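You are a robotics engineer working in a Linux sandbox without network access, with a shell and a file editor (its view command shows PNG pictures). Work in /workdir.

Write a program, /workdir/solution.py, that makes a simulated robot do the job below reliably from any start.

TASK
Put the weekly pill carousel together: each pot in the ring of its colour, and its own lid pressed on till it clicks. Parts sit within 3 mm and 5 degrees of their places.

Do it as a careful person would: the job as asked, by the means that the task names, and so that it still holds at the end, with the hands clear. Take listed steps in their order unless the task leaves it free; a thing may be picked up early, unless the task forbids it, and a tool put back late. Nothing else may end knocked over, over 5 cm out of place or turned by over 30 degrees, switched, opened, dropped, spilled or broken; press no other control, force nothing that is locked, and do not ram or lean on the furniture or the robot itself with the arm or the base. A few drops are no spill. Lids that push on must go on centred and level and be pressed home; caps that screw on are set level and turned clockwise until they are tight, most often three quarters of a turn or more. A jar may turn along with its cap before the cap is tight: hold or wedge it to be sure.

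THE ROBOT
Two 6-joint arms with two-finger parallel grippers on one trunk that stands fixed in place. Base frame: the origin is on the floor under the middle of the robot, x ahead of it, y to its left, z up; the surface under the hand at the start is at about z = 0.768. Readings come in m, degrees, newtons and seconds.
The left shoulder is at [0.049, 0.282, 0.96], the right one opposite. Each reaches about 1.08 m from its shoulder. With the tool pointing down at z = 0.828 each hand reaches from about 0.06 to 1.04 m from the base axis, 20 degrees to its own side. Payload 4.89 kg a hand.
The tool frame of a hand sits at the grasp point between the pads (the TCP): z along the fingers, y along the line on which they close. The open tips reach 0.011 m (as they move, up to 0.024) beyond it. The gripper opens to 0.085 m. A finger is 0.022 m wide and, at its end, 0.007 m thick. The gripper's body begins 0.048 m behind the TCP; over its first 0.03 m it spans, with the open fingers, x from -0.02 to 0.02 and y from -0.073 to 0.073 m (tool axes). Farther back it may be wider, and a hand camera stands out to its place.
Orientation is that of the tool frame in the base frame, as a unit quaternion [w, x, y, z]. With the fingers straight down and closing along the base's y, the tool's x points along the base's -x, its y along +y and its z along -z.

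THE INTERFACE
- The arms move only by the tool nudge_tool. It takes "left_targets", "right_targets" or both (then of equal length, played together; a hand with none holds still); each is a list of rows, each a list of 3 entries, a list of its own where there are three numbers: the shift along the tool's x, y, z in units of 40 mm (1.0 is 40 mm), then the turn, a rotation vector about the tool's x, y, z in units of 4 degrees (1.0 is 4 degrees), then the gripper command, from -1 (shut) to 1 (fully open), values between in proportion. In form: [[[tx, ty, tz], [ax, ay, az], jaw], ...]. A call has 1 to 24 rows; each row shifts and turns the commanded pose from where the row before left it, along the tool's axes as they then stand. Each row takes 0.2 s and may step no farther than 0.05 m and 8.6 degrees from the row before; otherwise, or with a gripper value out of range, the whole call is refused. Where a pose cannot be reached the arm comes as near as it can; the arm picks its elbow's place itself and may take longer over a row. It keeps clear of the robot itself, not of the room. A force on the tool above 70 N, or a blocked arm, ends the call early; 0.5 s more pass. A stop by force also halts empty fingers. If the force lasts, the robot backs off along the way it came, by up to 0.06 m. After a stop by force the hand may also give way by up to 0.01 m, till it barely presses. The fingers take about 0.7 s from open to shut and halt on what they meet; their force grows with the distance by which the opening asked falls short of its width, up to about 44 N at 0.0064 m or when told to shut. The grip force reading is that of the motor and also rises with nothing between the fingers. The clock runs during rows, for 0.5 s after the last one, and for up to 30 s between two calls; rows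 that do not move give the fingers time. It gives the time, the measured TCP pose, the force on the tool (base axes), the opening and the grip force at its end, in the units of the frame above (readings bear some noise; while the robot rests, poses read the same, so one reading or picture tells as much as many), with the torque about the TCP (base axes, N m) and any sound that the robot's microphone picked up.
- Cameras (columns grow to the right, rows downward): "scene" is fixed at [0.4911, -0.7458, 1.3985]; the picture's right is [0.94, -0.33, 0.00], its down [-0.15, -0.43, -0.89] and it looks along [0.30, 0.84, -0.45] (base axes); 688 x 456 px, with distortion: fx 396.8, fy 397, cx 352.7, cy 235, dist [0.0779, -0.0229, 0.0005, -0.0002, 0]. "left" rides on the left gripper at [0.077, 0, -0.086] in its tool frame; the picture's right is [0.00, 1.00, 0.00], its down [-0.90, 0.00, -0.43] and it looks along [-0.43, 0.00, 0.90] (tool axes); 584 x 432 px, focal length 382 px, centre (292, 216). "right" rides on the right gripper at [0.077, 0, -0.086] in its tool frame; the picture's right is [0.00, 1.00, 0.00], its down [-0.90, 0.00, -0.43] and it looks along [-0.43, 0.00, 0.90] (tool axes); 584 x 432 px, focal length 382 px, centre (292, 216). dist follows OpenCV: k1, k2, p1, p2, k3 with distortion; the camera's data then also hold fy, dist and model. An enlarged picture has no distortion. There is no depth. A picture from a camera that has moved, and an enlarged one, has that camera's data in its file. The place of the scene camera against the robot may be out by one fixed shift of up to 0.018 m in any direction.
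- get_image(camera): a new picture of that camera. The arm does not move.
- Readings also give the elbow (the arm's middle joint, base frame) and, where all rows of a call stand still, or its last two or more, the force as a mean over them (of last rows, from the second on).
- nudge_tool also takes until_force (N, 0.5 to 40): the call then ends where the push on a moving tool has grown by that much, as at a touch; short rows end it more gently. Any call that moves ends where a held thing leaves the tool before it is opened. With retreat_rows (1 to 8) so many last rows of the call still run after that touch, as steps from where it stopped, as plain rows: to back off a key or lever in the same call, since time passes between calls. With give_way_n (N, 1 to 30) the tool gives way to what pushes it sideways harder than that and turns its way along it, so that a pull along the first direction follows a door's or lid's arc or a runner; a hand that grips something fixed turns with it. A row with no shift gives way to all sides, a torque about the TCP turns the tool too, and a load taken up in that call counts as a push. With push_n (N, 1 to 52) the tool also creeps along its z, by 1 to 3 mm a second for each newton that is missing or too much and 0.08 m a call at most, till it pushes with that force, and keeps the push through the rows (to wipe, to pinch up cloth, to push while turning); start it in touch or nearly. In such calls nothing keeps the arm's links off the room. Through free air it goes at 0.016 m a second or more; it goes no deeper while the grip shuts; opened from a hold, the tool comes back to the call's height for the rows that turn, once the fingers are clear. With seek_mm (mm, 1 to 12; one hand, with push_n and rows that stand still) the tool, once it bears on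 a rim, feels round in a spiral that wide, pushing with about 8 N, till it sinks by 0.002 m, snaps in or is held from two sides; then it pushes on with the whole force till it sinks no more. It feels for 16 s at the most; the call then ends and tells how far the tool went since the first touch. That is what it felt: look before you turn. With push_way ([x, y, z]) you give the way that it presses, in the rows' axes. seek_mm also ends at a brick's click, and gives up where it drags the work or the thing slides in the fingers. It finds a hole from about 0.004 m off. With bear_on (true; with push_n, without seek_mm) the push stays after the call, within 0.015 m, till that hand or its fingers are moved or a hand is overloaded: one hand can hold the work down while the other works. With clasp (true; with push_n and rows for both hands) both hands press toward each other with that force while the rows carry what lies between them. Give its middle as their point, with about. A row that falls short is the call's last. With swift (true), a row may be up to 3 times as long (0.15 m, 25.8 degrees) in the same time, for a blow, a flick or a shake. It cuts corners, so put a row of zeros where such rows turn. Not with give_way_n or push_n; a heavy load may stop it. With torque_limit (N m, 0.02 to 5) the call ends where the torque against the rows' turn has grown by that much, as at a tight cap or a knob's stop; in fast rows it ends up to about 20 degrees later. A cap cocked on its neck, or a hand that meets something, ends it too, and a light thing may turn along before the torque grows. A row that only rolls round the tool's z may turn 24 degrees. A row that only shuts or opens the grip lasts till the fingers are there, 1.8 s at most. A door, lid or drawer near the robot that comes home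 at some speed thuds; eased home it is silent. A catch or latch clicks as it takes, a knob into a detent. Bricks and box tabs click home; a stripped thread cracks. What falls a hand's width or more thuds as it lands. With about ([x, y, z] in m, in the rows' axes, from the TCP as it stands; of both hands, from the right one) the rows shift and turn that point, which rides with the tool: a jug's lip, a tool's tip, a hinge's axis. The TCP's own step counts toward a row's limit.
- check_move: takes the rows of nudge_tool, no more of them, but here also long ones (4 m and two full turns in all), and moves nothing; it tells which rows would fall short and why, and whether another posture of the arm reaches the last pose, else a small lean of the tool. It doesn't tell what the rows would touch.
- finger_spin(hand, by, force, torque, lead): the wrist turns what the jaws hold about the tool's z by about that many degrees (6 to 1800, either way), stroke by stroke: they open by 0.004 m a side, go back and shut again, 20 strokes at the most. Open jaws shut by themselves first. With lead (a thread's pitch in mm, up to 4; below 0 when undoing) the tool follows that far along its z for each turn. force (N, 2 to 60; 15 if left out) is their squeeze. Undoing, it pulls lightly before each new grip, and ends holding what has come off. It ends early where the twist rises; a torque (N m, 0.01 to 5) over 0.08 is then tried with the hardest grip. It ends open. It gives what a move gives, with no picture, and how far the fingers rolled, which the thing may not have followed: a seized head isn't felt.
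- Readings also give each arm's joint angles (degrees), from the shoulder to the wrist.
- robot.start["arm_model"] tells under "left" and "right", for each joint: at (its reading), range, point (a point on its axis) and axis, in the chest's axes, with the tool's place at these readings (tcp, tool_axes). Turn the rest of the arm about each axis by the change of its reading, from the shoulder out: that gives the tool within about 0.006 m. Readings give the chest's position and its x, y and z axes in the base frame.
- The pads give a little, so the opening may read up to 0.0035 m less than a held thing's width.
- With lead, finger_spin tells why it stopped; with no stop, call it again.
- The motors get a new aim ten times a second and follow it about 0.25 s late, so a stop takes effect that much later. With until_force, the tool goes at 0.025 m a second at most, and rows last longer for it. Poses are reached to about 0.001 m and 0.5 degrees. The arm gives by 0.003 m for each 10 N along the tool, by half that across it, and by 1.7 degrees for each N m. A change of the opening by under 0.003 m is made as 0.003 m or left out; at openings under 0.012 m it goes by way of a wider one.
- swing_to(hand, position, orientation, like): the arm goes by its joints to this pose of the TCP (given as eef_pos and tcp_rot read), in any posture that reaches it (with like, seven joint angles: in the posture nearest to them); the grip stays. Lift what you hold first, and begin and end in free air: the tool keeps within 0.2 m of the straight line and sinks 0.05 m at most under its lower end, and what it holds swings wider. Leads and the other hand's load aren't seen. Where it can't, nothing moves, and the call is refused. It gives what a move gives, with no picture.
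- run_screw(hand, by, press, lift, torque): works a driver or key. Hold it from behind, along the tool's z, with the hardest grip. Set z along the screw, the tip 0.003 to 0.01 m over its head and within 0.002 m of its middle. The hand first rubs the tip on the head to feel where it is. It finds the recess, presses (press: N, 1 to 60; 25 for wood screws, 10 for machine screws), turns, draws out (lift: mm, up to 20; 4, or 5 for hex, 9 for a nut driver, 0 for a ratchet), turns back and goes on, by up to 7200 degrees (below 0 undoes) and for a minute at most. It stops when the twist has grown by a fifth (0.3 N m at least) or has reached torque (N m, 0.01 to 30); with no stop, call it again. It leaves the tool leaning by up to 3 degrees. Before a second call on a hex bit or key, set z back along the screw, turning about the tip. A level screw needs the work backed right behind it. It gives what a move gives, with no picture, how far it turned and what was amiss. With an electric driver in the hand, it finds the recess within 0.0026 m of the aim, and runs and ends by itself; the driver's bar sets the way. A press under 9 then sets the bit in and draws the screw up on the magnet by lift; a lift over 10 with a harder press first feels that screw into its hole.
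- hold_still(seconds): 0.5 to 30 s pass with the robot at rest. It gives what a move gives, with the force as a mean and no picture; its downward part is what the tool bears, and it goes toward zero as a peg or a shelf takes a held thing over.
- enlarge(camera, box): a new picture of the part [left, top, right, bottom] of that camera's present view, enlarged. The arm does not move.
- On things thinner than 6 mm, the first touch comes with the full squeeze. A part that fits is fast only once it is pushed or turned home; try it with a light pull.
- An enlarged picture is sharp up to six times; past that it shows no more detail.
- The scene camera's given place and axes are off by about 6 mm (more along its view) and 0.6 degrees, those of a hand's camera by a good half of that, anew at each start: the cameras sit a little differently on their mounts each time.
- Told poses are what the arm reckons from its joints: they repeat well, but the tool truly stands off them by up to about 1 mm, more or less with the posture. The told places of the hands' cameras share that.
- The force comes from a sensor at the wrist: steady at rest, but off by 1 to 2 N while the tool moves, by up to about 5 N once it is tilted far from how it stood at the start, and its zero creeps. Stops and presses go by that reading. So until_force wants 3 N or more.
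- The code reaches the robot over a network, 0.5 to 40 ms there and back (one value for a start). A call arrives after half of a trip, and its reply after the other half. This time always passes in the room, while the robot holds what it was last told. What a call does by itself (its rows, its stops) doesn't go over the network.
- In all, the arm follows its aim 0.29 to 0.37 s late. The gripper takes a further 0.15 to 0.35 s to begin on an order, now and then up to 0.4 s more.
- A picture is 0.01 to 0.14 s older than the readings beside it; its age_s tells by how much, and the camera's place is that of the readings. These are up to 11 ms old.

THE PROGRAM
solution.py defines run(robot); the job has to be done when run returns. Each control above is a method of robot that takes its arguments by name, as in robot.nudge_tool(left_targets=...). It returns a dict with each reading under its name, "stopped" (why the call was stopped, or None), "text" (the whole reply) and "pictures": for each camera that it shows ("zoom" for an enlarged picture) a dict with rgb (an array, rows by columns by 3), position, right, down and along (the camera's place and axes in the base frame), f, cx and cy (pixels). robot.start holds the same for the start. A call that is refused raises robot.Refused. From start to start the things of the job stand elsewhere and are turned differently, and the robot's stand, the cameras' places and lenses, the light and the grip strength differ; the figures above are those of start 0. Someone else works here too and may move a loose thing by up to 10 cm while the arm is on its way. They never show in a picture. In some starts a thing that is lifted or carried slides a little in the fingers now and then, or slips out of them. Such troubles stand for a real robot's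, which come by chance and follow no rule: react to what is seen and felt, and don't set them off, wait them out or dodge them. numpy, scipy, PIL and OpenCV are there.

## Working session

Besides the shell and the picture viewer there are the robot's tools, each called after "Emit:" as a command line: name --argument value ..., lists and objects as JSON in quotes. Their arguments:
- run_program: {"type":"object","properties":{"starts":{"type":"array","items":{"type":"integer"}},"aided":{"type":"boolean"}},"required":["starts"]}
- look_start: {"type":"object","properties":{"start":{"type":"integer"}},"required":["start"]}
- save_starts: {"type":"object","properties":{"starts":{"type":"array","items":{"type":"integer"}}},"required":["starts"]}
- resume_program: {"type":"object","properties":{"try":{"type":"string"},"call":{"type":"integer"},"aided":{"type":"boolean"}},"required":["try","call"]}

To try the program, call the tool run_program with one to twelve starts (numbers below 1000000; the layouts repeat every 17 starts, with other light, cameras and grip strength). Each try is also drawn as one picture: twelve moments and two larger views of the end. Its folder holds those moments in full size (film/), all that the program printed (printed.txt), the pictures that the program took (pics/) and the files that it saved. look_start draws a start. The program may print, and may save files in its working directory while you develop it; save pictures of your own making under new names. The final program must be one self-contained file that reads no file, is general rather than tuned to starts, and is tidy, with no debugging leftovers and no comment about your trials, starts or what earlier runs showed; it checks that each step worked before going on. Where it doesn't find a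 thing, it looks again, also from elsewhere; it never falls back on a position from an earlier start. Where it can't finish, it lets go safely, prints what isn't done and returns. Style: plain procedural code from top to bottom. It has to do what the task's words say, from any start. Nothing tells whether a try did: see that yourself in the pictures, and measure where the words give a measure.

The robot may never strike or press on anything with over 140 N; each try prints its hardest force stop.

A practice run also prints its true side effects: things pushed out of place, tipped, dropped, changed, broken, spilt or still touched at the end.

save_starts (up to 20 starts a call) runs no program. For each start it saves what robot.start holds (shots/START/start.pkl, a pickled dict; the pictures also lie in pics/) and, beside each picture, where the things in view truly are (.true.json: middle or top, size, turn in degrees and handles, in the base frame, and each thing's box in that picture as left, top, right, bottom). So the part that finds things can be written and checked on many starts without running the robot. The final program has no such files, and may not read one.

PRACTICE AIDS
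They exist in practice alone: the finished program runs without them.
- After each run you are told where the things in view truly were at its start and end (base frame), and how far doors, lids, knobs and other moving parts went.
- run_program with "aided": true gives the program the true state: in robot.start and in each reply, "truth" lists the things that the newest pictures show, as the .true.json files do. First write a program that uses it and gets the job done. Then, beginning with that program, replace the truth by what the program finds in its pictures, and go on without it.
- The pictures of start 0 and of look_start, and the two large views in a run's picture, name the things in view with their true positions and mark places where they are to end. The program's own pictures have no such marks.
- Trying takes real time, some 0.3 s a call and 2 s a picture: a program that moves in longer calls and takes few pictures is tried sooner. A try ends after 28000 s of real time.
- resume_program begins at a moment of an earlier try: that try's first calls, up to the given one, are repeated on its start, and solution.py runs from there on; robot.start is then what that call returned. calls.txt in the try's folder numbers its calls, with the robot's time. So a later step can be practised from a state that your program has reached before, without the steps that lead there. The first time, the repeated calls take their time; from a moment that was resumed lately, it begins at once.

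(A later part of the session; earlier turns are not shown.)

```bash
cd /workdir && sed -n 900,1110p core.py; cat core.py devwrap.py > solution.py
```

```text
        raise Trouble("it cannot be made out in the fingers")
    world["held"][hand] = carried(part, rotation.T, -position @ rotation)
    return part


def placing_pose(hand, goal, near=None):
    cost, pose = best_pose(hand, world["held"][hand], goal, open_width(goal["kind"]) - 0.003, near)
    if cost > 80:
        raise Trouble("it cannot be put there as it is held")
    return pose


def let_go(hand):
    """Open the fingers a little and draw them off the part."""
    hold = world["held"].pop(hand)
    position, rotation = measured(hand)
    part = carried(hold, rotation, position)
    world["last seen"][part["kind"], part["colour"]] = part["at"]
    set_jaw(hand, max(opening(hand) + 0.005, open_width(hold["kind"]) - 0.003))
    move(hand, (position + 0.025 * way_out(rotation), rotation), step=0.008)
    return part


def set_down(hand, goal):
    """Put the held part on the worktop, to take it anew."""
    position, rotation = placing_pose(hand, goal)
    carry(hand, (position, rotation))
    see_hold(hand, look(hand))
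    position, rotation = placing_pose(hand, goal, rotation)
    move(hand, (position + 0.06 * UP, rotation), (position + 0.014 * UP, rotation), step=0.015)
    feel_to(hand, position - 0.006 * UP, rotation, 0.001)
    world["loose"][goal["kind"], goal["colour"]] = let_go(hand)


def see_seat(hand, kind, colour):
    """Measure the held part and its seat in one picture, so that the camera's errors cancel."""
    view = look(hand)
    held = see_hold(hand, view)
    if not track_carousel(view, [held]):
        return None
    goal = seat(kind, colour)
    under = world["rings"][NAMES.index(colour)] if kind == "pot" else seat("pot", colour)
    (exact,), match = fit([view], [under], all_but(under["kind"], colour) + [held],
                          shift=np.array([1, 1, 0.1]) * 0.001, tilt=0.001, reach=6)
    return carried(goal, np.eye(3), exact["at"] - under["at"]) if match > 0.5 else goal


def insert(hand, kind, colour):
    """Bring the held part over its seat, lower it till it rests there, and let go."""
    for _ in range(5):
        goal = seat(kind, colour)
        rotation = placing_pose(hand, goal)[1]
        carry(hand, view_pose(hand, goal["at"], 0.18 if kind == "pot" else 0.155, yaw_of(rotation), off_axis=15))
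        seen = see_seat(hand, kind, colour)
        if seen is None:
            carry(hand, view_pose(hand, hub(), 0.32, off_axis=15))
            see_seat(hand, kind, colour)
        if seen is None or norm(seen["at"] - goal["at"]) > 0.01:
            continue
        position, rotation = placing_pose(hand, seen, rotation)
        up = seen["axis"]
        carry(hand, (position, rotation))
        if feel_to(hand, position + ENTRY[kind] * up, rotation, 0.004):
            continue
        expected = carried(world["held"][hand], *measured(hand)[::-1])
        again = see_seat(hand, kind, colour)
        if again is None or norm(again["at"] - seen["at"]) > 0.002:
            continue
        slid = offsets(carried(world["held"][hand], *measured(hand)[::-1]), expected)
        if slid[0] > 0.0008 or abs(slid[1]) > 0.002 or slid[2] > 2.5:
            continue
        feel_to(hand, position - 0.005 * up, rotation, 0.001)
        check_grip(hand, kind)
        if (measured(hand)[0] - position) @ up < 0.003:
            let_go(hand)
            return
    raise Trouble("it does not go into its seat")


def sits_home(views, kind, colour):
    """Whether the views show the part centred and level on its seat."""
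    goal = seat(kind, colour)
    part, match = fit_part(views, goal, shift=0.003, tilt=0.06, reach=10)
    aside, above, tilt = offsets(part, goal)
    return match > 0.5 and aside < 0.0028 and abs(above) < 0.0035 and tilt < 5


def press(hand, colour):
    """Press a lid in its middle with the shut finger tips, harder and harder, till it clicks."""
    goal = seat("lid", colour)
    tips = [solid("lid", colour, [0, -0.0065 * np.sign(lean), tip_z(0)], turn(AHEAD, lean) @ -UP)
            for lean in range(-35, 36, 5)]
    top = carried(goal, np.eye(3), 0.006 * goal["axis"])
    pose = min((best_pose(hand, tip, top, 0, measured(hand)[1]) for tip in tips), key=lambda t: t[0])[1]
    if pose is None:
        raise Trouble("it is out of reach for pressing")
    (position, rotation), up = pose, goal["axis"]
    set_jaw(hand, 0)
    hop(hand, (position + 0.007 * up, rotation), 0.07)
    unloaded = force(hand)
    if not feel_to(hand, position - 0.008 * up, rotation, 0.0015):
        raise Trouble("the fingers did not meet it")
    touch = aim = world["aim"][hand][0]
    for _ in range(20):
        load = force(hand) - unloaded
        push = load @ up
        if world["clicked"] or push > HARDEST_PRESS or (touch - measured(hand)[0]) @ up > 0.008:
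            break
        aim = aim - 0.003 * up + 0.0002 * (load - push * up)
        if play(hand, line(world["aim"][hand], (aim, rotation), 0.002)):
            break
    play(hand, line(world["aim"][hand], (touch, rotation), 0.005))
    move(hand, (touch + 0.02 * up, rotation))
    if not world["clicked"]:
        raise Trouble("it did not click")


def recover():
    """After trouble: put down what is still held, note where a lost part fell, and lift the hands."""
    for hand in SIDE:
        if hand in world["held"]:
            hold = world["held"][hand]
            set_jaw(hand, 0)
            if opening(hand) > 0.006:
                rotation = measured(hand)[1]
                points = np.vstack([rim_points(hold), hand_points(opening(hand))]) @ rotation.T
                position = free_spot(hold) - (rotation @ hold["at"]) * [1, 1, 0] - points[:, 2].min() * UP
                if abs(opening(hand) - 2 * SHAPES[hold["kind"]][0]) < 0.004:
                    carry(hand, (position, rotation))
                    feel_to(hand, position - 0.015 * UP, rotation, 0.002)
            part = let_go(hand)
            world["last seen"][part["kind"], part["colour"]] = part["at"] * [1, 1, 0] + (world["top"] + 0.02) * UP
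        if hand not in world["parked"]:
            hop(hand, raised(world["aim"][hand], world["top"] + 0.066), 0)


def assemble(kind, colour):
    """Get one part home, trying anew from a fresh look whenever a step fails."""
    key, pauses = (kind, colour), 0
    world["bumps"], world["clicked"] = [], False
    for _ in range(10):
        try:
            if world["shaken"]:
                recover()
                world["shaken"] = False
            part = locate(kind, colour)
            hand = nearer_hand(part["at"])
            if norm(part["at"] - seat(*key)["at"]) > 0.004 or not sits_home(world["views"], *key):
                hand, hold, goal, final = plan(part, may_pause=pauses == 0)
                take(hand, hold, part)
                if not final:
                    set_down(hand, goal)
                    pauses += 1
                    continue
                insert(hand, kind, colour)
            world["loose"].pop(key, None)
            world["last seen"][key] = seat(*key)["at"]
            travel(hand, view_pose(hand, seat(*key)["at"], 0.165, yaw_of(measured(hand)[1]), off_axis=28), 0.07)
            view = look(hand)
            if not (track_carousel(view, [seat(*key)]) and sits_home([view], *key)):
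                raise Trouble("it does not sit right")
            if kind == "lid":
                press(hand, colour)
            world["home"].append(key)
            return
        except (Trouble, world["robot"].Refused) as trouble:
            print(f"{colour} {kind}: {trouble}")
            world["shaken"], pauses = True, 0


def review():
    """Look the carousel over from two sides, and strike from the list what is not home after all."""
    hand, views = nearer_hand(hub()), []
    world["jaw"][hand] = FULL_OPEN
    for yaw in (40, -40):
        travel(hand, view_pose(hand, hub() + 0.02 * UP, 0.22, yaw, lean=10))
        views.append(look(hand))
        track_carousel(views[-1])
    for kind, colour in list(world["home"]):
        covered = kind == "pot" and ("lid", colour) in world["home"] and sits_home(views, "lid", colour)
        if not covered and not sits_home(views, kind, colour):
            print(f"{colour} {kind}: it is not home after all")
            world["last seen"][kind, colour] = seat(kind, colour)["at"]
            world["home"].remove((kind, colour))


def run(robot):
    world.clear()
    world.update({
        "robot": robot, "start": robot.start, "reading": robot.start, "top": ROUGH_TOP_Z,
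        "jaw": dict.fromkeys(SIDE, FULL_OPEN), "mount": dict.fromkeys(SIDE, np.zeros(6)), "gains": {},
        "parked": set(), "held": {}, "loose": {}, "last seen": {}, "home": [], "clicked": False, "shaken": False,
    })
    world["aim"] = {hand: measured(hand) for hand in SIDE}
    try:
        get_ready()
        for kind in ("pot", "lid"):
            for _ in range(2):
                todo = [c for c in ORDER if (kind, c) not in world["home"] and (kind == "pot" or ("pot", c) in world["home"])]
                for colour in todo:
                    assemble(kind, colour)
                if world["shaken"]:
                    recover()
                if todo:
                    review()
        for hand in SIDE:
            park(hand)
    except (Trouble, robot.Refused) as trouble:
        print(f"Stopped: {trouble}")
    missing = [f"{colour} {kind}" for kind in ("pot", "lid") for colour in ORDER if (kind, colour) not in world["home"]]
    print("Not done: " + ", ".join(missing) if missing else "Every pot is in its ring and every lid has clicked on.")
```

Emit:
run_program --starts '[6]'

```text
start 6: the program ran to its end; ended at 710 s after 446 calls; force stops 0; side effects: none; picture: runs/007_start6/film.png
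truly, at the start (base frame, m): pill carousel base middle [0.796, -0.051, 0.788], turned -87.0 degrees; red pill pot middle [0.716, 0.155, 0.796], turned -87.0 degrees; orange pill pot middle [0.859, 0.092, 0.796], turned -87.0 degrees; yellow pill pot middle [0.848, 0.243, 0.796], turned -168.0 degrees; green pill pot middle [0.69, 0.094, 0.796], turned -82.0 degrees; blue pill pot middle [0.856, 0.162, 0.796], turned -87.0 degrees; purple pill pot middle [0.789, 0.089, 0.796], turned -87.0 degrees; pink pill pot middle [0.786, 0.159, 0.796], turned -87.0 degrees; red pot lid middle [0.876, -0.257, 0.783], turned -87.0 degrees; orange pot lid middle [0.699, -0.355, 0.782], turned 166.0 degrees; yellow pot lid middle [0.873, -0.326, 0.783], turned -51.0 degrees; green pot lid middle [0.873, -0.187, 0.783], turned -87.0 degrees; blue pot lid middle [0.702, -0.279, 0.783], turned -142.0 degrees; purple pot lid middle [0.767, -0.342, 0.783], turned 97.0 degrees; pink pot lid middle [0.79, -0.264, 0.783], turned -25.0 degrees; tablet middle [0.683, -0.478, 0.778], turned 3.0 degrees
truly, at the end (base frame, m): pill carousel base middle [0.792, -0.049, 0.788], turned -88.0 degrees; red pill pot middle [0.849, -0.047, 0.804], turned -109.0 degrees; orange pill pot middle [0.83, -0.094, 0.804], turned -49.0 degrees; yellow pill pot middle [0.781, -0.106, 0.804], turned 145.0 degrees; green pill pot middle [0.74, -0.077, 0.804], turned -81.0 degrees; blue pill pot middle [0.739, -0.026, 0.804], turned -98.0 degrees; purple pill pot middle [0.776, 0.006, 0.804], turned -92.0 degrees; pink pill pot middle [0.826, -0.002, 0.804], turned -101.0 degrees; red pot lid middle [0.849, -0.047, 0.82], turned -147.0 degrees; orange pot lid middle [0.83, -0.094, 0.82], turned -72.0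 degrees; yellow pot lid middle [0.781, -0.106, 0.82], turned -5.0 degrees; green pot lid middle [0.74, -0.077, 0.82], turned -122.0 degrees; blue pot lid middle [0.739, -0.026, 0.82], turned -96.0 degrees; purple pot lid middle [0.776, 0.006, 0.82], turned -177.0 degrees; pink pot lid middle [0.826, -0.002, 0.82], turned -49.0 degrees; tablet middle [0.683, -0.478, 0.778], turned 3.0 degrees
truly, parts that move: ultraviolet sanitiser start button slides from 0 (shut) to 3 (open) mm: -0 at the start, -0 to -0 on the way, -0 at the end; sunday lid turns from 0 (shut) to 115 (open) degrees: -0 at the start, -0 to -0 on the way, -0 at the end; hearing aid dryer start button slides from 0 (shut) to 3 (open) mm: -0 at the start, -0 to -0 on the way, -0 at the end; ultraviolet sanitiser lid turns from 0 (shut) to 105 (open) degrees: -0 at the start, -0 to -0 on the way, -0 at the end; monday lid turns from 0 (shut) to 115 (open) degrees: -0 at the start, -0 to -0 on the way, -0 at the end; battery charger lid turns from 0 (shut) to 105 (open) degrees: -0 at the start, -0 to -0 on the way, -0 at the end; tuesday lid turns from 0 (shut) to 115 (open) degrees: -0 at the start, -0 to -0 on the way, -0 at the end
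orange pot: it does not go into its seat
Every pot is in its ring and every lid has clicked on.
```

View /workdir/runs/007_start6/film.png

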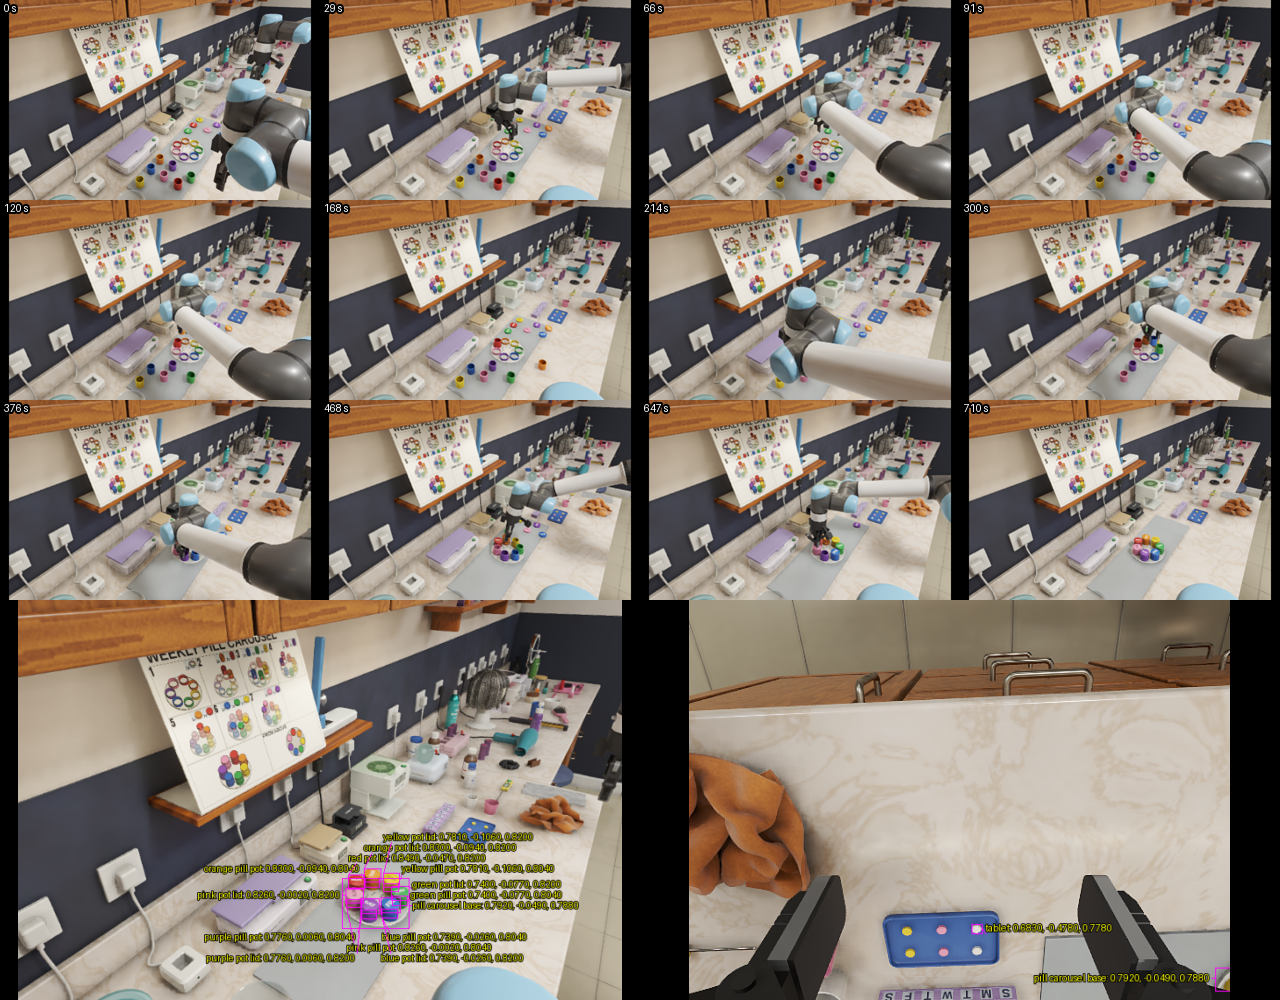

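```bash
cd /workdir; wc runs/007_start6/dbg.txt; cut -c1-230 runs/007_start6/dbg.txt | head -130
```

```text
  360  3598 24075 runs/007_start6/dbg.txt
[32] mount_error (((V,A),(V,A),(V,A),(V,A))) -> ([ 0.7 -5.9 -6.3  2.9  1.4 -1.4],A,0.0001958) 
[47] mount_error (((V,A),(V,A),(V,A),(V,A))) -> ([-1.   2.2  4.9 -4.8  0.6 -1.3],A,0.000269) 
[49] locate (pot,red) -> <red pot [717.2 155.3 794.1] ax[-0.6  0.1 57.3]> 
[49] plan (<red pot [717.2 155.3 794.1] ax[-0.6  0.1 57.3]>) -> (left,<red pot [ 0.8  0.  26.1] ax[ -5.    0.  -57.1]>,<red pot [854.4 -47.3 802.1] ax[-0.1 -0.1 57.3]>,True) 
[53] feel_to (left,yaw-4lean5,0.004) -> False off[ 0.5 -0.3 -0.5]
[54] feel_to (left,yaw-4lean5,0.002) -> False off[ 0.2  0.1 -0.9]
[56] take (left,<red pot [ 0.8  0.  26.1] ax[ -5.    0.  -57.1]>,<red pot [717.2 155.3 794.1] ax[-0.6  0.1 57.3]>) -> None 
[58] see_hold <red pot [ 0.5  0.3 25. ] ax[ -5.1   0.1 -57.1]>
[58] see_seat (left,pot,red) -> <red pot [853.6 -47.6 802.4] ax[-0.1 -0.1 57.3]> 
[60] feel_to (left,yaw-25lean5,0.004) -> False off[-0.4 -0.6 -0.5]
[61] see_hold <red pot [ 0.9  0.2 24.3] ax[ -5.6  -0.  -57. ]>
[61] see_seat (left,pot,red) -> <red pot [854.1 -47.9 802.6] ax[-0.1 -0.  57.3]> 
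[61]   offsets red pot [0.5 0.6 0.5]
[62] feel_to (left,yaw-25lean5,0.001) -> True off[-0.2 -0.5  4.8]
[64] insert (left,pot,red) -> None 
[66]   offsets red pot [0.4 0.  0.7]
[66] sits_home ((V),pot,red) -> True 
[66] assemble (pot,red) -> None 
[68] locate (pot,orange) -> <orange pot [861.8  92.  791.3] ax[-0.1 -0.1 57.3]> 
[68] plan (<orange pot [861.8  92.  791.3] ax[-0.1 -0.1 57.3]>) -> (left,<orange pot [ 1.6  0.  26. ] ax[-10.    0.  -56.4]>,<orange pot [833.5 -93.6 802.6] ax[-0.1 -0.1 57.3]>,True) 
[72] feel_to (left,yaw0lean10,0.004) -> False off[-0.4 -0.1  0.1]
[73] feel_to (left,yaw0lean10,0.002) -> False off[-0.4  0.3 -0. ]
[75] take (left,<orange pot [ 1.6  0.  26. ] ax[-10.    0.  -56.4]>,<orange pot [861.8  92.  791.3] ax[-0.1 -0.1 57.3]>) -> None 
[77] see_hold <orange pot [ 1.1  0.  25.2] ax[-10.4  -0.3 -56.3]>
[77] see_seat (left,pot,orange) -> <orange pot [833.3 -94.1 802.8] ax[-0.1 -0.1 57.3]> 
[79] feel_to (left,yaw14lean11,0.004) -> False off[ 0.2 -0.2 -0.3]
[80] see_hold <orange pot [ 2.2 -0.2 24.5] ax[-11.2  -0.1 -56.2]>
[80] see_seat (left,pot,orange) -> <orange pot [832.9 -94.6 802.7] ax[-0.1 -0.1 57.3]> 
[80]   offsets orange pot [1.3 0.4 0.8]
[82] see_hold <orange pot [ 1.1 -0.2 25.7] ax[-10.3  -0.2 -56.4]>
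[82] see_seat (left,pot,orange) -> <orange pot [833.3 -94.2 802.6] ax[-0.1 -0.1 57.3]> 
[84] feel_to (left,yaw18lean10,0.004) -> False off[-0.1 -0.2 -0.1]
[85] see_hold <orange pot [ 2.  -0.  24.3] ax[-11.2  -0.1 -56.2]>
[85] see_seat (left,pot,orange) -> <orange pot [833.1 -94.5 802.8] ax[-0.1 -0.1 57.3]> 
[85]   offsets orange pot [1.1 1.2 0.9]
[87] see_hold <orange pot [ 1.1  0.1 25.2] ax[-10.3  -0.1 -56.4]>
[87] see_seat (left,pot,orange) -> <orange pot [833.2 -93.9 802.8] ax[-0.1 -0.  57.3]> 
[89] feel_to (left,yaw17lean10,0.004) -> False off[ 0.2  0.2 -0.2]
[90] see_hold <orange pot [ 1.9 -0.2 24.9] ax[-11.    0.  -56.2]>
[90] see_seat (left,pot,orange) -> <orange pot [832.9 -94.5 802.8] ax[-0.1 -0.1 57.3]> 
[90]   offsets orange pot [0.9 0.2 0.7]
[92] see_hold <orange pot [ 1.   0.3 25.3] ax[-10.3  -0.1 -56.4]>
[92] see_seat (left,pot,orange) -> <orange pot [833.3 -93.8 802.7] ax[-0.1 -0.  57.3]> 
[94] feel_to (left,yaw17lean10,0.004) -> False off[ 0.1 -0.1 -0.6]
[95] see_hold <orange pot [ 1.8 -0.2 25. ] ax[-10.9  -0.  -56.3]>
[95] see_seat (left,pot,orange) -> <orange pot [832.8 -94.5 802.6] ax[-0.1 -0.1 57.3]> 
[95]   offsets orange pot [1.  0.2 0.6]
[97] see_hold <orange pot [ 1.  -0.2 25.2] ax[-10.3  -0.1 -56.4]>
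[97] see_seat (left,pot,orange) -> <orange pot [833.2 -94.  802.8] ax[-0.  -0.  57.3]> 
[99] feel_to (left,yaw17lean10,0.004) -> False off[ 0.2  0.3 -0.8]
[100] see_hold <orange pot [ 2.  -0.1 24.5] ax[-11.1  -0.1 -56.2]>
[100] see_seat (left,pot,orange) -> <orange pot [832.8 -94.5 802.7] ax[-0.  -0.1 57.3]> 
[100]   offsets orange pot [1.2 0.5 0.8]
[100] insert (left,pot,orange) RAISED Trouble('it does not go into its seat')
[104] feel_to (left,yaw17lean10,0.002) -> True off[-1.4 -0.8 15.5]
[107] recover () -> None 
[112] inspect (pot,orange,[613.3 -60.8 790.6]) -> <orange pot [613.6 -59.7 789.6] ax[-0.6 -0.1 57.3]> 
[112] search (pot,orange,[613.3 -60.8 790.6]) -> <orange pot [613.6 -59.7 789.6] ax[-0.6 -0.1 57.3]> 
[112] locate (pot,orange) -> <orange pot [613.6 -59.7 789.6] ax[-0.6 -0.1 57.3]> 
[112] plan (<orange pot [613.6 -59.7 789.6] ax[-0.6 -0.1 57.3]>) -> (right,<orange pot [ 0.   0.  26.1] ax[  0.    0.  -57.3]>,<orange pot [833.  -92.6 802.9] ax[-0.1 -0.1 57.3]>,True) 
[116] feel_to (right,yaw-3lean0,0.004) -> False off[-0.4  0.5  0.5]
[117] feel_to (right,yaw-3lean0,0.002) -> False off[-0.2  0.3 -0.2]
[119] take (right,<orange pot [ 0.   0.  26.1] ax[  0.    0.  -57.3]>,<orange pot [613.6 -59.7 789.6] ax[-0.6 -0.1 57.3]>) -> None 
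[121] see_hold <orange pot [-0.2  0.3 25.8] ax[ -0.4  -0.  -57.3]>
[121] see_seat (right,pot,orange) -> <orange pot [833.  -93.5 803.4] ax[-0.1  0.  57.3]> 
[123] feel_to (right,yaw17lean0,0.004) -> False off[-0.  -0.  -0.2]
[124] see_hold <orange pot [ 0.3  0.1 25.5] ax[ -0.9   0.2 -57.3]>
[124] see_seat (right,pot,orange) -> <orange pot [832.9 -93.6 803.2] ax[-0.1  0.  57.3]> 
[124]   offsets orange pot [0.5 0.3 0.5]
[125] feel_to (right,yaw17lean0,0.001) -> True off[0.6 0.3 4.5]
[127] insert (right,pot,orange) -> None 
[129]   offsets orange pot [ 0.2 -0.2  0.8]
[129] sits_home ((V),pot,orange) -> True 
[129] assemble (pot,orange) -> None 
[132] locate (pot,yellow) -> <yellow pot [848.5 243.3 795.5] ax[-1.3 -0.1 57.3]> 
[132] plan (<yellow pot [848.5 243.3 795.5] ax[-1.3 -0.1 57.3]>) -> (left,<yellow pot [ 1.6  0.  26. ] ax[-10.    0.  -56.4]>,<yellow pot [ 784.2 -107.4  803.1] ax[-0.1  0.1 57.3]>,True) 
[136] feel_to (left,yaw50lean10,0.004) -> False off[-0.2 -0.4  0.2]
[137] feel_to (left,yaw50lean10,0.002) -> False off[ 0.  -0.6 -0.6]
[139] take (left,<yellow pot [ 1.6  0.  26. ] ax[-10.    0.  -56.4]>,<yellow pot [848.5 243.3 795.5] ax[-1.3 -0.1 57.3]>) -> None 
[141] see_hold <yellow pot [ 1.  -0.4 25.5] ax[-10.4  -0.3 -56.3]>
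[141] see_seat (left,pot,yellow) -> <yellow pot [ 783.9 -108.4  802.8] ax[-0.2  0.  57.3]> 
[143] feel_to (left,yaw-2lean11,0.004) -> False off[ 0.2 -0.8 -0.6]
[144] see_hold <yellow pot [ 1.6 -0.  24.2] ax[-10.9  -0.2 -56.3]>
[144] see_seat (left,pot,yellow) -> <yellow pot [ 784.4 -108.2  803. ] ax[-0.2  0.  57.3]> 
[144]   offsets yellow pot [0.9 1.2 0.5]
[146] see_hold <yellow pot [ 1.2  0.  25. ] ax[-10.5  -0.3 -56.3]>
[146] see_seat (left,pot,yellow) -> <yellow pot [ 783.7 -108.2  803. ] ax[-0.2  0.  57.3]> 
[148] feel_to (left,yaw3lean11,0.004) -> False off[ 0.1 -0.5 -0.7]
[149] see_hold <yellow pot [ 1.6 -0.1 24.4] ax[-11.   -0.2 -56.2]>
[149] see_seat (left,pot,yellow) -> <yellow pot [ 784.5 -108.2  802.8] ax[-0.3  0.  57.3]> 
[149]   offsets yellow pot [0.5 0.6 0.5]
[150] feel_to (left,yaw3lean11,0.001) -> True off[ 0.5 -0.8  4.7]
[152] insert (left,pot,yellow) -> None 
[154]   offsets yellow pot [ 0.4 -0.5  0.7]
[154] sits_home ((V),pot,yellow) -> True 
[154] assemble (pot,yellow) -> None 
[156] locate (pot,green) -> <green pot [691.2  93.8 793.7] ax[-0.9 -0.2 57.3]> 
[156] plan (<green pot [691.2  93.8 793.7] ax[-0.9 -0.2 57.3]>) -> (left,<green pot [ 0.   0.  26.1] ax[  0.    0.  -57.3]>,<green pot [742.7 -78.2 802.4] ax[-0.3  0.1 57.3]>,True) 
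[160] feel_to (left,yaw-1lean1,0.004) -> False off[-0.4  0.3 -0.3]
[161] feel_to (left,yaw-1lean1,0.002) -> False off[ 0.  -0.3 -0.2]
[163] take (left,<green pot [ 0.   0.  26.1] ax[  0.    0.  -57.3]>,<green pot [691.2  93.8 793.7] ax[-0.9 -0.2 57.3]>) -> None 
[165] see_hold <green pot [ 0.5 -0.5 25.2] ax[ -0.6   0.3 -57.3]>
[165] see_seat (left,pot,green) -> <green pot [742.4 -78.8 803. ] ax[-0.2  0.1 57.3]> 
[167] feel_to (left,yaw1lean1,0.004) -> False off[ 0.  -0.1  0.4]
[168] see_hold <green pot [ 0.8 -0.3 24.9] ax[ -1.3   0.  -57.3]>
[168] see_seat (left,pot,green) -> <green pot [742.  -78.9 803.2] ax[-0.3  0.1 57.3]> 
[168]   offsets green pot [0.4 0.4 0.7]
[169] feel_to (left,yaw1lean1,0.001) -> True off[-0.1  0.2  4.6]
[171] insert (left,pot,green) -> None 
[173]   offsets green pot [ 0.2 -0.2  1. ]
[173] sits_home ((V),pot,green) -> True 
[173] assemble (pot,green) -> None 
[175] locate (pot,blue) -> <blue pot [857.2 162.4 793.3] ax[-0.4  0.  57.3]> 
[175] plan (<blue pot [857.2 162.4 793.3] ax[-0.4  0.  57.3]>) -> (left,<blue pot [ 0.8  0.  26.1] ax[ -5.    0.  -57.1]>,<blue pot [739.8 -28.5 802.7] ax[-0.3  0.  57.3]>,True) 
[179] feel_to (left,yaw-27lean5,0.004) -> False off[-0.1 -0.  -0. ]
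[180] feel_to (left,yaw-27lean5,0.002) -> False off[ 0.   0.  -0.1]
[182] take (left,<blue pot [ 0.8  0.  26.1] ax[ -5.    0.  -57.1]>,<blue pot [857.2 162.4 793.3] ax[-0.4  0.  57.3]>) -> None 
[184] see_hold <blue pot [ 0.9  0.2 25.5] ax[ -5.7   0.4 -57. ]>
[184] see_seat (left,pot,blue) -> <blue pot [739.9 -28.  802.9] ax[-0.2  0.  57.3]> 
[186] feel_to (left,yaw-38lean6,0.004) -> False off[ 0.3  0.1 -0.7]
[187] see_hold <blue pot [ 1.2 -0.4 24.9] ax[ -6.1   0.2 -57. ]>
[187] see_seat (left,pot,blue) -> <blue pot [740.1 -28.7 802.4] ax[-0.2  0.1 57.3]> 
[187]   offsets blue pot [0.7 0.5 0.4]
[188] feel_to (left,yaw-38lean6,0.001) -> True off[-0.1  0.7  4.8]
[190] insert (left,pot,blue) -> None 
[192]   offsets blue pot [ 0.2 -0.2  0.8]
[192] sits_home ((V),pot,blue) -> True 
[192] assemble (pot,blue) -> None 
[194] locate (pot,pink) -> <pink pot [786.9 158.6 793.6] ax[-0.3 -0.  57.3]> 
[194] plan (<pink pot [786.9 158.6 793.6] ax[-0.3 -0.  57.3]>) -> (left,<pink pot [ 0.   0.  26.1] ax[  0.    0.  -57.3]>,<pink pot [826.8  -4.1 802.5] ax[-0.2  0.1 57.3]>,True) 
```

```bash
cd /workdir && cut -c1-200 runs/007_start6/dbg.txt | sed -n 163,250p; tail -30 runs/007_start6/dbg.txt | grep -v sits_home
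```

```text
[233] insert (left,pot,purple) -> None 
[235]   offsets purple pot [ 0.1 -0.5  0.7]
[235] sits_home ((V),pot,purple) -> True 
[235] assemble (pot,purple) -> None 
[240]   offsets red pot [ 0.4 -0.9  1.6]
[240] sits_home ((V,V),pot,red) -> True 
[240]   offsets orange pot [ 0.3 -0.7  1.2]
[240] sits_home ((V,V),pot,orange) -> True 
[240]   offsets yellow pot [ 0.4 -0.4  1.5]
[240] sits_home ((V,V),pot,yellow) -> True 
[240]   offsets green pot [ 0.5 -0.1  1.5]
[240] sits_home ((V,V),pot,green) -> True 
[240]   offsets blue pot [ 0.4 -0.2  1.5]
[240] sits_home ((V,V),pot,blue) -> True 
[240]   offsets pink pot [ 0.5 -0.8  1.1]
[240] sits_home ((V,V),pot,pink) -> True 
[240]   offsets purple pot [ 0.3 -0.6  1.3]
[240] sits_home ((V,V),pot,purple) -> True 
[242] locate (lid,red) -> <red lid [ 877.7 -256.2  780.6] ax[ 0.9  0.1 57.3]> 
[242] plan (<red lid [ 877.7 -256.2  780.6] ax[ 0.9  0.1 57.3]>) -> (right,<red lid [ 0.5  0.  20.3] ax[-10.    0.  -56.4]>,<red lid [848.9 -46.4 820.8] ax[-0.3  0.  57.3]>,True) 
[246] feel_to (right,yaw-6lean10,0.004) -> False off[ 0.8  0.1 -0.5]
[247] feel_to (right,yaw-6lean10,0.002) -> False off[ 0.9  0.2 -1. ]
[249] take (right,<red lid [ 0.5  0.  20.3] ax[-10.    0.  -56.4]>,<red lid [ 877.7 -256.2  780.6] ax[ 0.9  0.1 57.3]>) -> None 
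[251] see_hold <red lid [ 1.   0.2 20.1] ax[ -9.5   0.2 -56.5]>
[251] see_seat (right,lid,red) -> <red lid [848.8 -46.8 820.8] ax[-0.2 -0.  57.3]> 
[253] feel_to (right,yaw-67lean10,0.004) -> False off[ 0.4 -0.1 -0.3]
[254] see_hold <red lid [ 1.5  0.  20.1] ax[ -9.1  -0.1 -56.6]>
[254] see_seat (right,lid,red) -> <red lid [849.  -46.2 820.9] ax[-0.3 -0.  57.3]> 
[254]   offsets red lid [ 0.5 -0.2  0.5]
[255] feel_to (right,yaw-67lean10,0.001) -> True off[0.2 0.2 4.6]
[257] insert (right,lid,red) -> None 
[259]   offsets red lid [ 0.1 -0.5  0.7]
[259] sits_home ((V),lid,red) -> True 
[262] feel_to (right,yaw-65lean0,0.0015) -> True off[-0.2  0.1  7.3]
[264]    robot: [] [-1.0, 0.4, 8.6] 0.8504
[265]    robot: [] [0.0, -0.3, 13.6] 0.8504
[266]    robot: [] [-0.9, 0.6, 16.7] 0.8502
[267]    robot: ['heard: snap'] [-1.0, -1.7, 20.6] 0.85
[269] press (right,red) -> None 
[269] assemble (lid,red) -> None 
[271] locate (lid,orange) -> <orange lid [ 698.9 -354.2  782.2] ax[-7.   1.5 56.9]> 
[271] plan (<orange lid [ 698.9 -354.2  782.2] ax[-7.   1.5 56.9]>) -> (right,<orange lid [ 0.5  0.  20.3] ax[-10.    0.  -56.4]>,<orange lid [828.9 -92.  820.9] ax[-0.3 -0.1 57.3]>,True) 
[275] feel_to (right,yaw-95lean16,0.004) -> False off[ 0.5 -0.1  0. ]
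[276] feel_to (right,yaw-95lean16,0.002) -> False off[ 0.5  0.2 -0.1]
[278] take (right,<orange lid [ 0.5  0.  20.3] ax[-10.    0.  -56.4]>,<orange lid [ 698.9 -354.2  782.2] ax[-7.   1.5 56.9]>) -> None 
[281] see_hold <orange lid [-0.4 -0.  19.9] ax[ -9.6  -1.8 -56.5]>
[281] see_seat (right,lid,orange) -> <orange lid [829.2 -92.8 820.5] ax[-0.3 -0.1 57.3]> 
[283] feel_to (right,yaw27lean10,0.004) -> False off[ 0.4 -0.3  0.1]
[284] see_hold <orange lid [-0.3  0.2 20.1] ax[ -9.6  -2.1 -56.4]>
[284] see_seat (right,lid,orange) -> <orange lid [829.3 -92.6 820.6] ax[-0.2 -0.1 57.3]> 
[284]   offsets orange lid [ 0.2 -0.2  0.3]
[285] feel_to (right,yaw27lean10,0.001) -> True off[ 0.2 -0.4  5.2]
[287] insert (right,lid,orange) -> None 
[289]   offsets orange lid [0.4 0.1 0.4]
[289] sits_home ((V),lid,orange) -> True 
[292] feel_to (right,yaw27lean0,0.0015) -> True off[ 0.1 -0.3  7.9]
[294]    robot: [] [-0.3, 0.0, 10.1] 0.8505
[295]    robot: ['heard: snap'] [-1.9, 0.4, 14.3] 0.8502
[297] press (right,orange) -> None 
[297] assemble (lid,orange) -> None 
[299] locate (lid,yellow) -> <yellow lid [ 873.7 -325.4  781.4] ax[ 1.7 -0.5 57.3]> 
[299] plan (<yellow lid [ 873.7 -325.4  781.4] ax[ 1.7 -0.5 57.3]>) -> (right,<yellow lid [ 0.5  0.  20.3] ax[-10.    0.  -56.4]>,<yellow lid [ 780.5 -105.8  820.4] ax[-0.2 -0.  57.3]>,True) 
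[303] feel_to (right,yaw-46lean9,0.004) -> False off[-0.6 -0.1 -0.5]
[304] feel_to (right,yaw-46lean9,0.002) -> False off[-0.1  0.4 -0.5]
[306] take (right,<yellow lid [ 0.5  0.  20.3] ax[-10.    0.  -56.4]>,<yellow lid [ 873.7 -325.4  781.4] ax[ 1.7 -0.5 57.3]>) -> None 
[308] see_hold <yellow lid [ 0.5  0.2 20.2] ax[ -9.5  -0.1 -56.5]>
[308] see_seat (right,lid,yellow) -> <yellow lid [ 780.5 -105.6  820.5] ax[-0.2  0.1 57.3]> 
[310] feel_to (right,yaw-0lean10,0.004) -> False off[0.1 0.1 0.1]
[311] see_hold <yellow lid [ 0.  -0.1 20.6] ax[ -8.9  -0.4 -56.6]>
[311] see_seat (right,lid,yellow) -> <yellow lid [ 780.5 -105.7  820.4] ax[-0.2  0.2 57.3]> 
[311]   offsets yellow lid [ 0.6 -0.3  0.7]
[312] feel_to (right,yaw-0lean10,0.001) -> True off[0.3 0.1 4.8]
[314] insert (right,lid,yellow) -> None 
[316]   offsets yellow lid [ 0.3 -0.1  0.7]
[316] sits_home ((V),lid,yellow) -> True 
[319] feel_to (right,yaw-2lean0,0.0015) -> True off[ 0.4 -0.3  7.9]
[321]    robot: [] [-0.6, 0.4, 10.0] 0.8505
[322]    robot: [] [-1.0, -0.8, 15.7] 0.8503
[323]    robot: [] [-2.3, 0.0, 19.3] 0.8502
[324]    robot: ['heard: snap'] [-1.1, -0.5, 23.8] 0.8501
[326] press (right,yellow) -> None 
[326] assemble (lid,yellow) -> None 
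[328] locate (lid,green) -> <green lid [ 873.9 -186.   781. ] ax[ 1.   0.1 57.3]> 
[328] plan (<green lid [ 873.9 -186.   781. ] ax[ 1.   0.1 57.3]>) -> (right,<green lid [ 0.   0.  19.4] ax[ -5.    0.  -57.1]>,<green lid [740.  -76.2 820.3] ax[-0.2  0.1 57.3]>,True) 
[332] feel_to (right,yaw-6lean5,0.004) -> False off[-0.4 -0.1  0.4]
[333] feel_to (right,yaw-6lean5,0.002) -> False off[-0.3  0.  -0.2]
[335] take (right,<green lid [ 0.   0.  19.4] ax[ -5.    0.  -57.1]>,<green lid [ 873.9 -186.   781. ] ax[ 1.   0.1 57.3]>) -> None 
[337] see_hold <green lid [-0.2  0.2 19.3] ax[ -5.5  -0.  -57. ]>
[441] assemble (lid,purple) -> None 
[445]   offsets red lid [ 0.6 -0.2  0.6]
[445]   offsets orange lid [0.3 0.1 0.3]
[445]   offsets yellow lid [0.3 0.4 0.4]
[445]   offsets green lid [0.4 0.8 0.7]
[445]   offsets blue lid [0.4 0.7 1.4]
[445]   offsets pink lid [0.4 0.4 0.5]
[445]   offsets purple lid [0.4 0.4 0.7]
[445]   offsets red lid [ 0.6 -0.2  0.6]
[445]   offsets orange lid [0.3 0.1 0.3]
[445]   offsets yellow lid [0.3 0.4 0.4]
[445]   offsets green lid [0.4 0.8 0.7]
[445]   offsets blue lid [0.4 0.7 1.4]
[445]   offsets pink lid [0.4 0.4 0.5]
[445]   offsets purple lid [0.4 0.4 0.7]
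[446] cpu 18.474808113
```

```bash
cd /workdir && python3 - <<'E'
s=open('core.py').read()
s=s.replace("""        if slid[0] > 0.0008 or abs(slid[1]) > 0.002 or slid[2] > 2.5:""","""        if slid[0] > (0.0018 if kind == "pot" else 0.0012) or abs(slid[1]) > 0.0025 or slid[2] > 3:""")
s=s.replace('''"parked": set(), "held": {}, "loose": {},''','''"parked": set(), "views": [], "held": {}, "loose": {},''')
open('core.py','w').write(s)
E
cat core.py devwrap.py > solution.py
```

```text
(no output)
```

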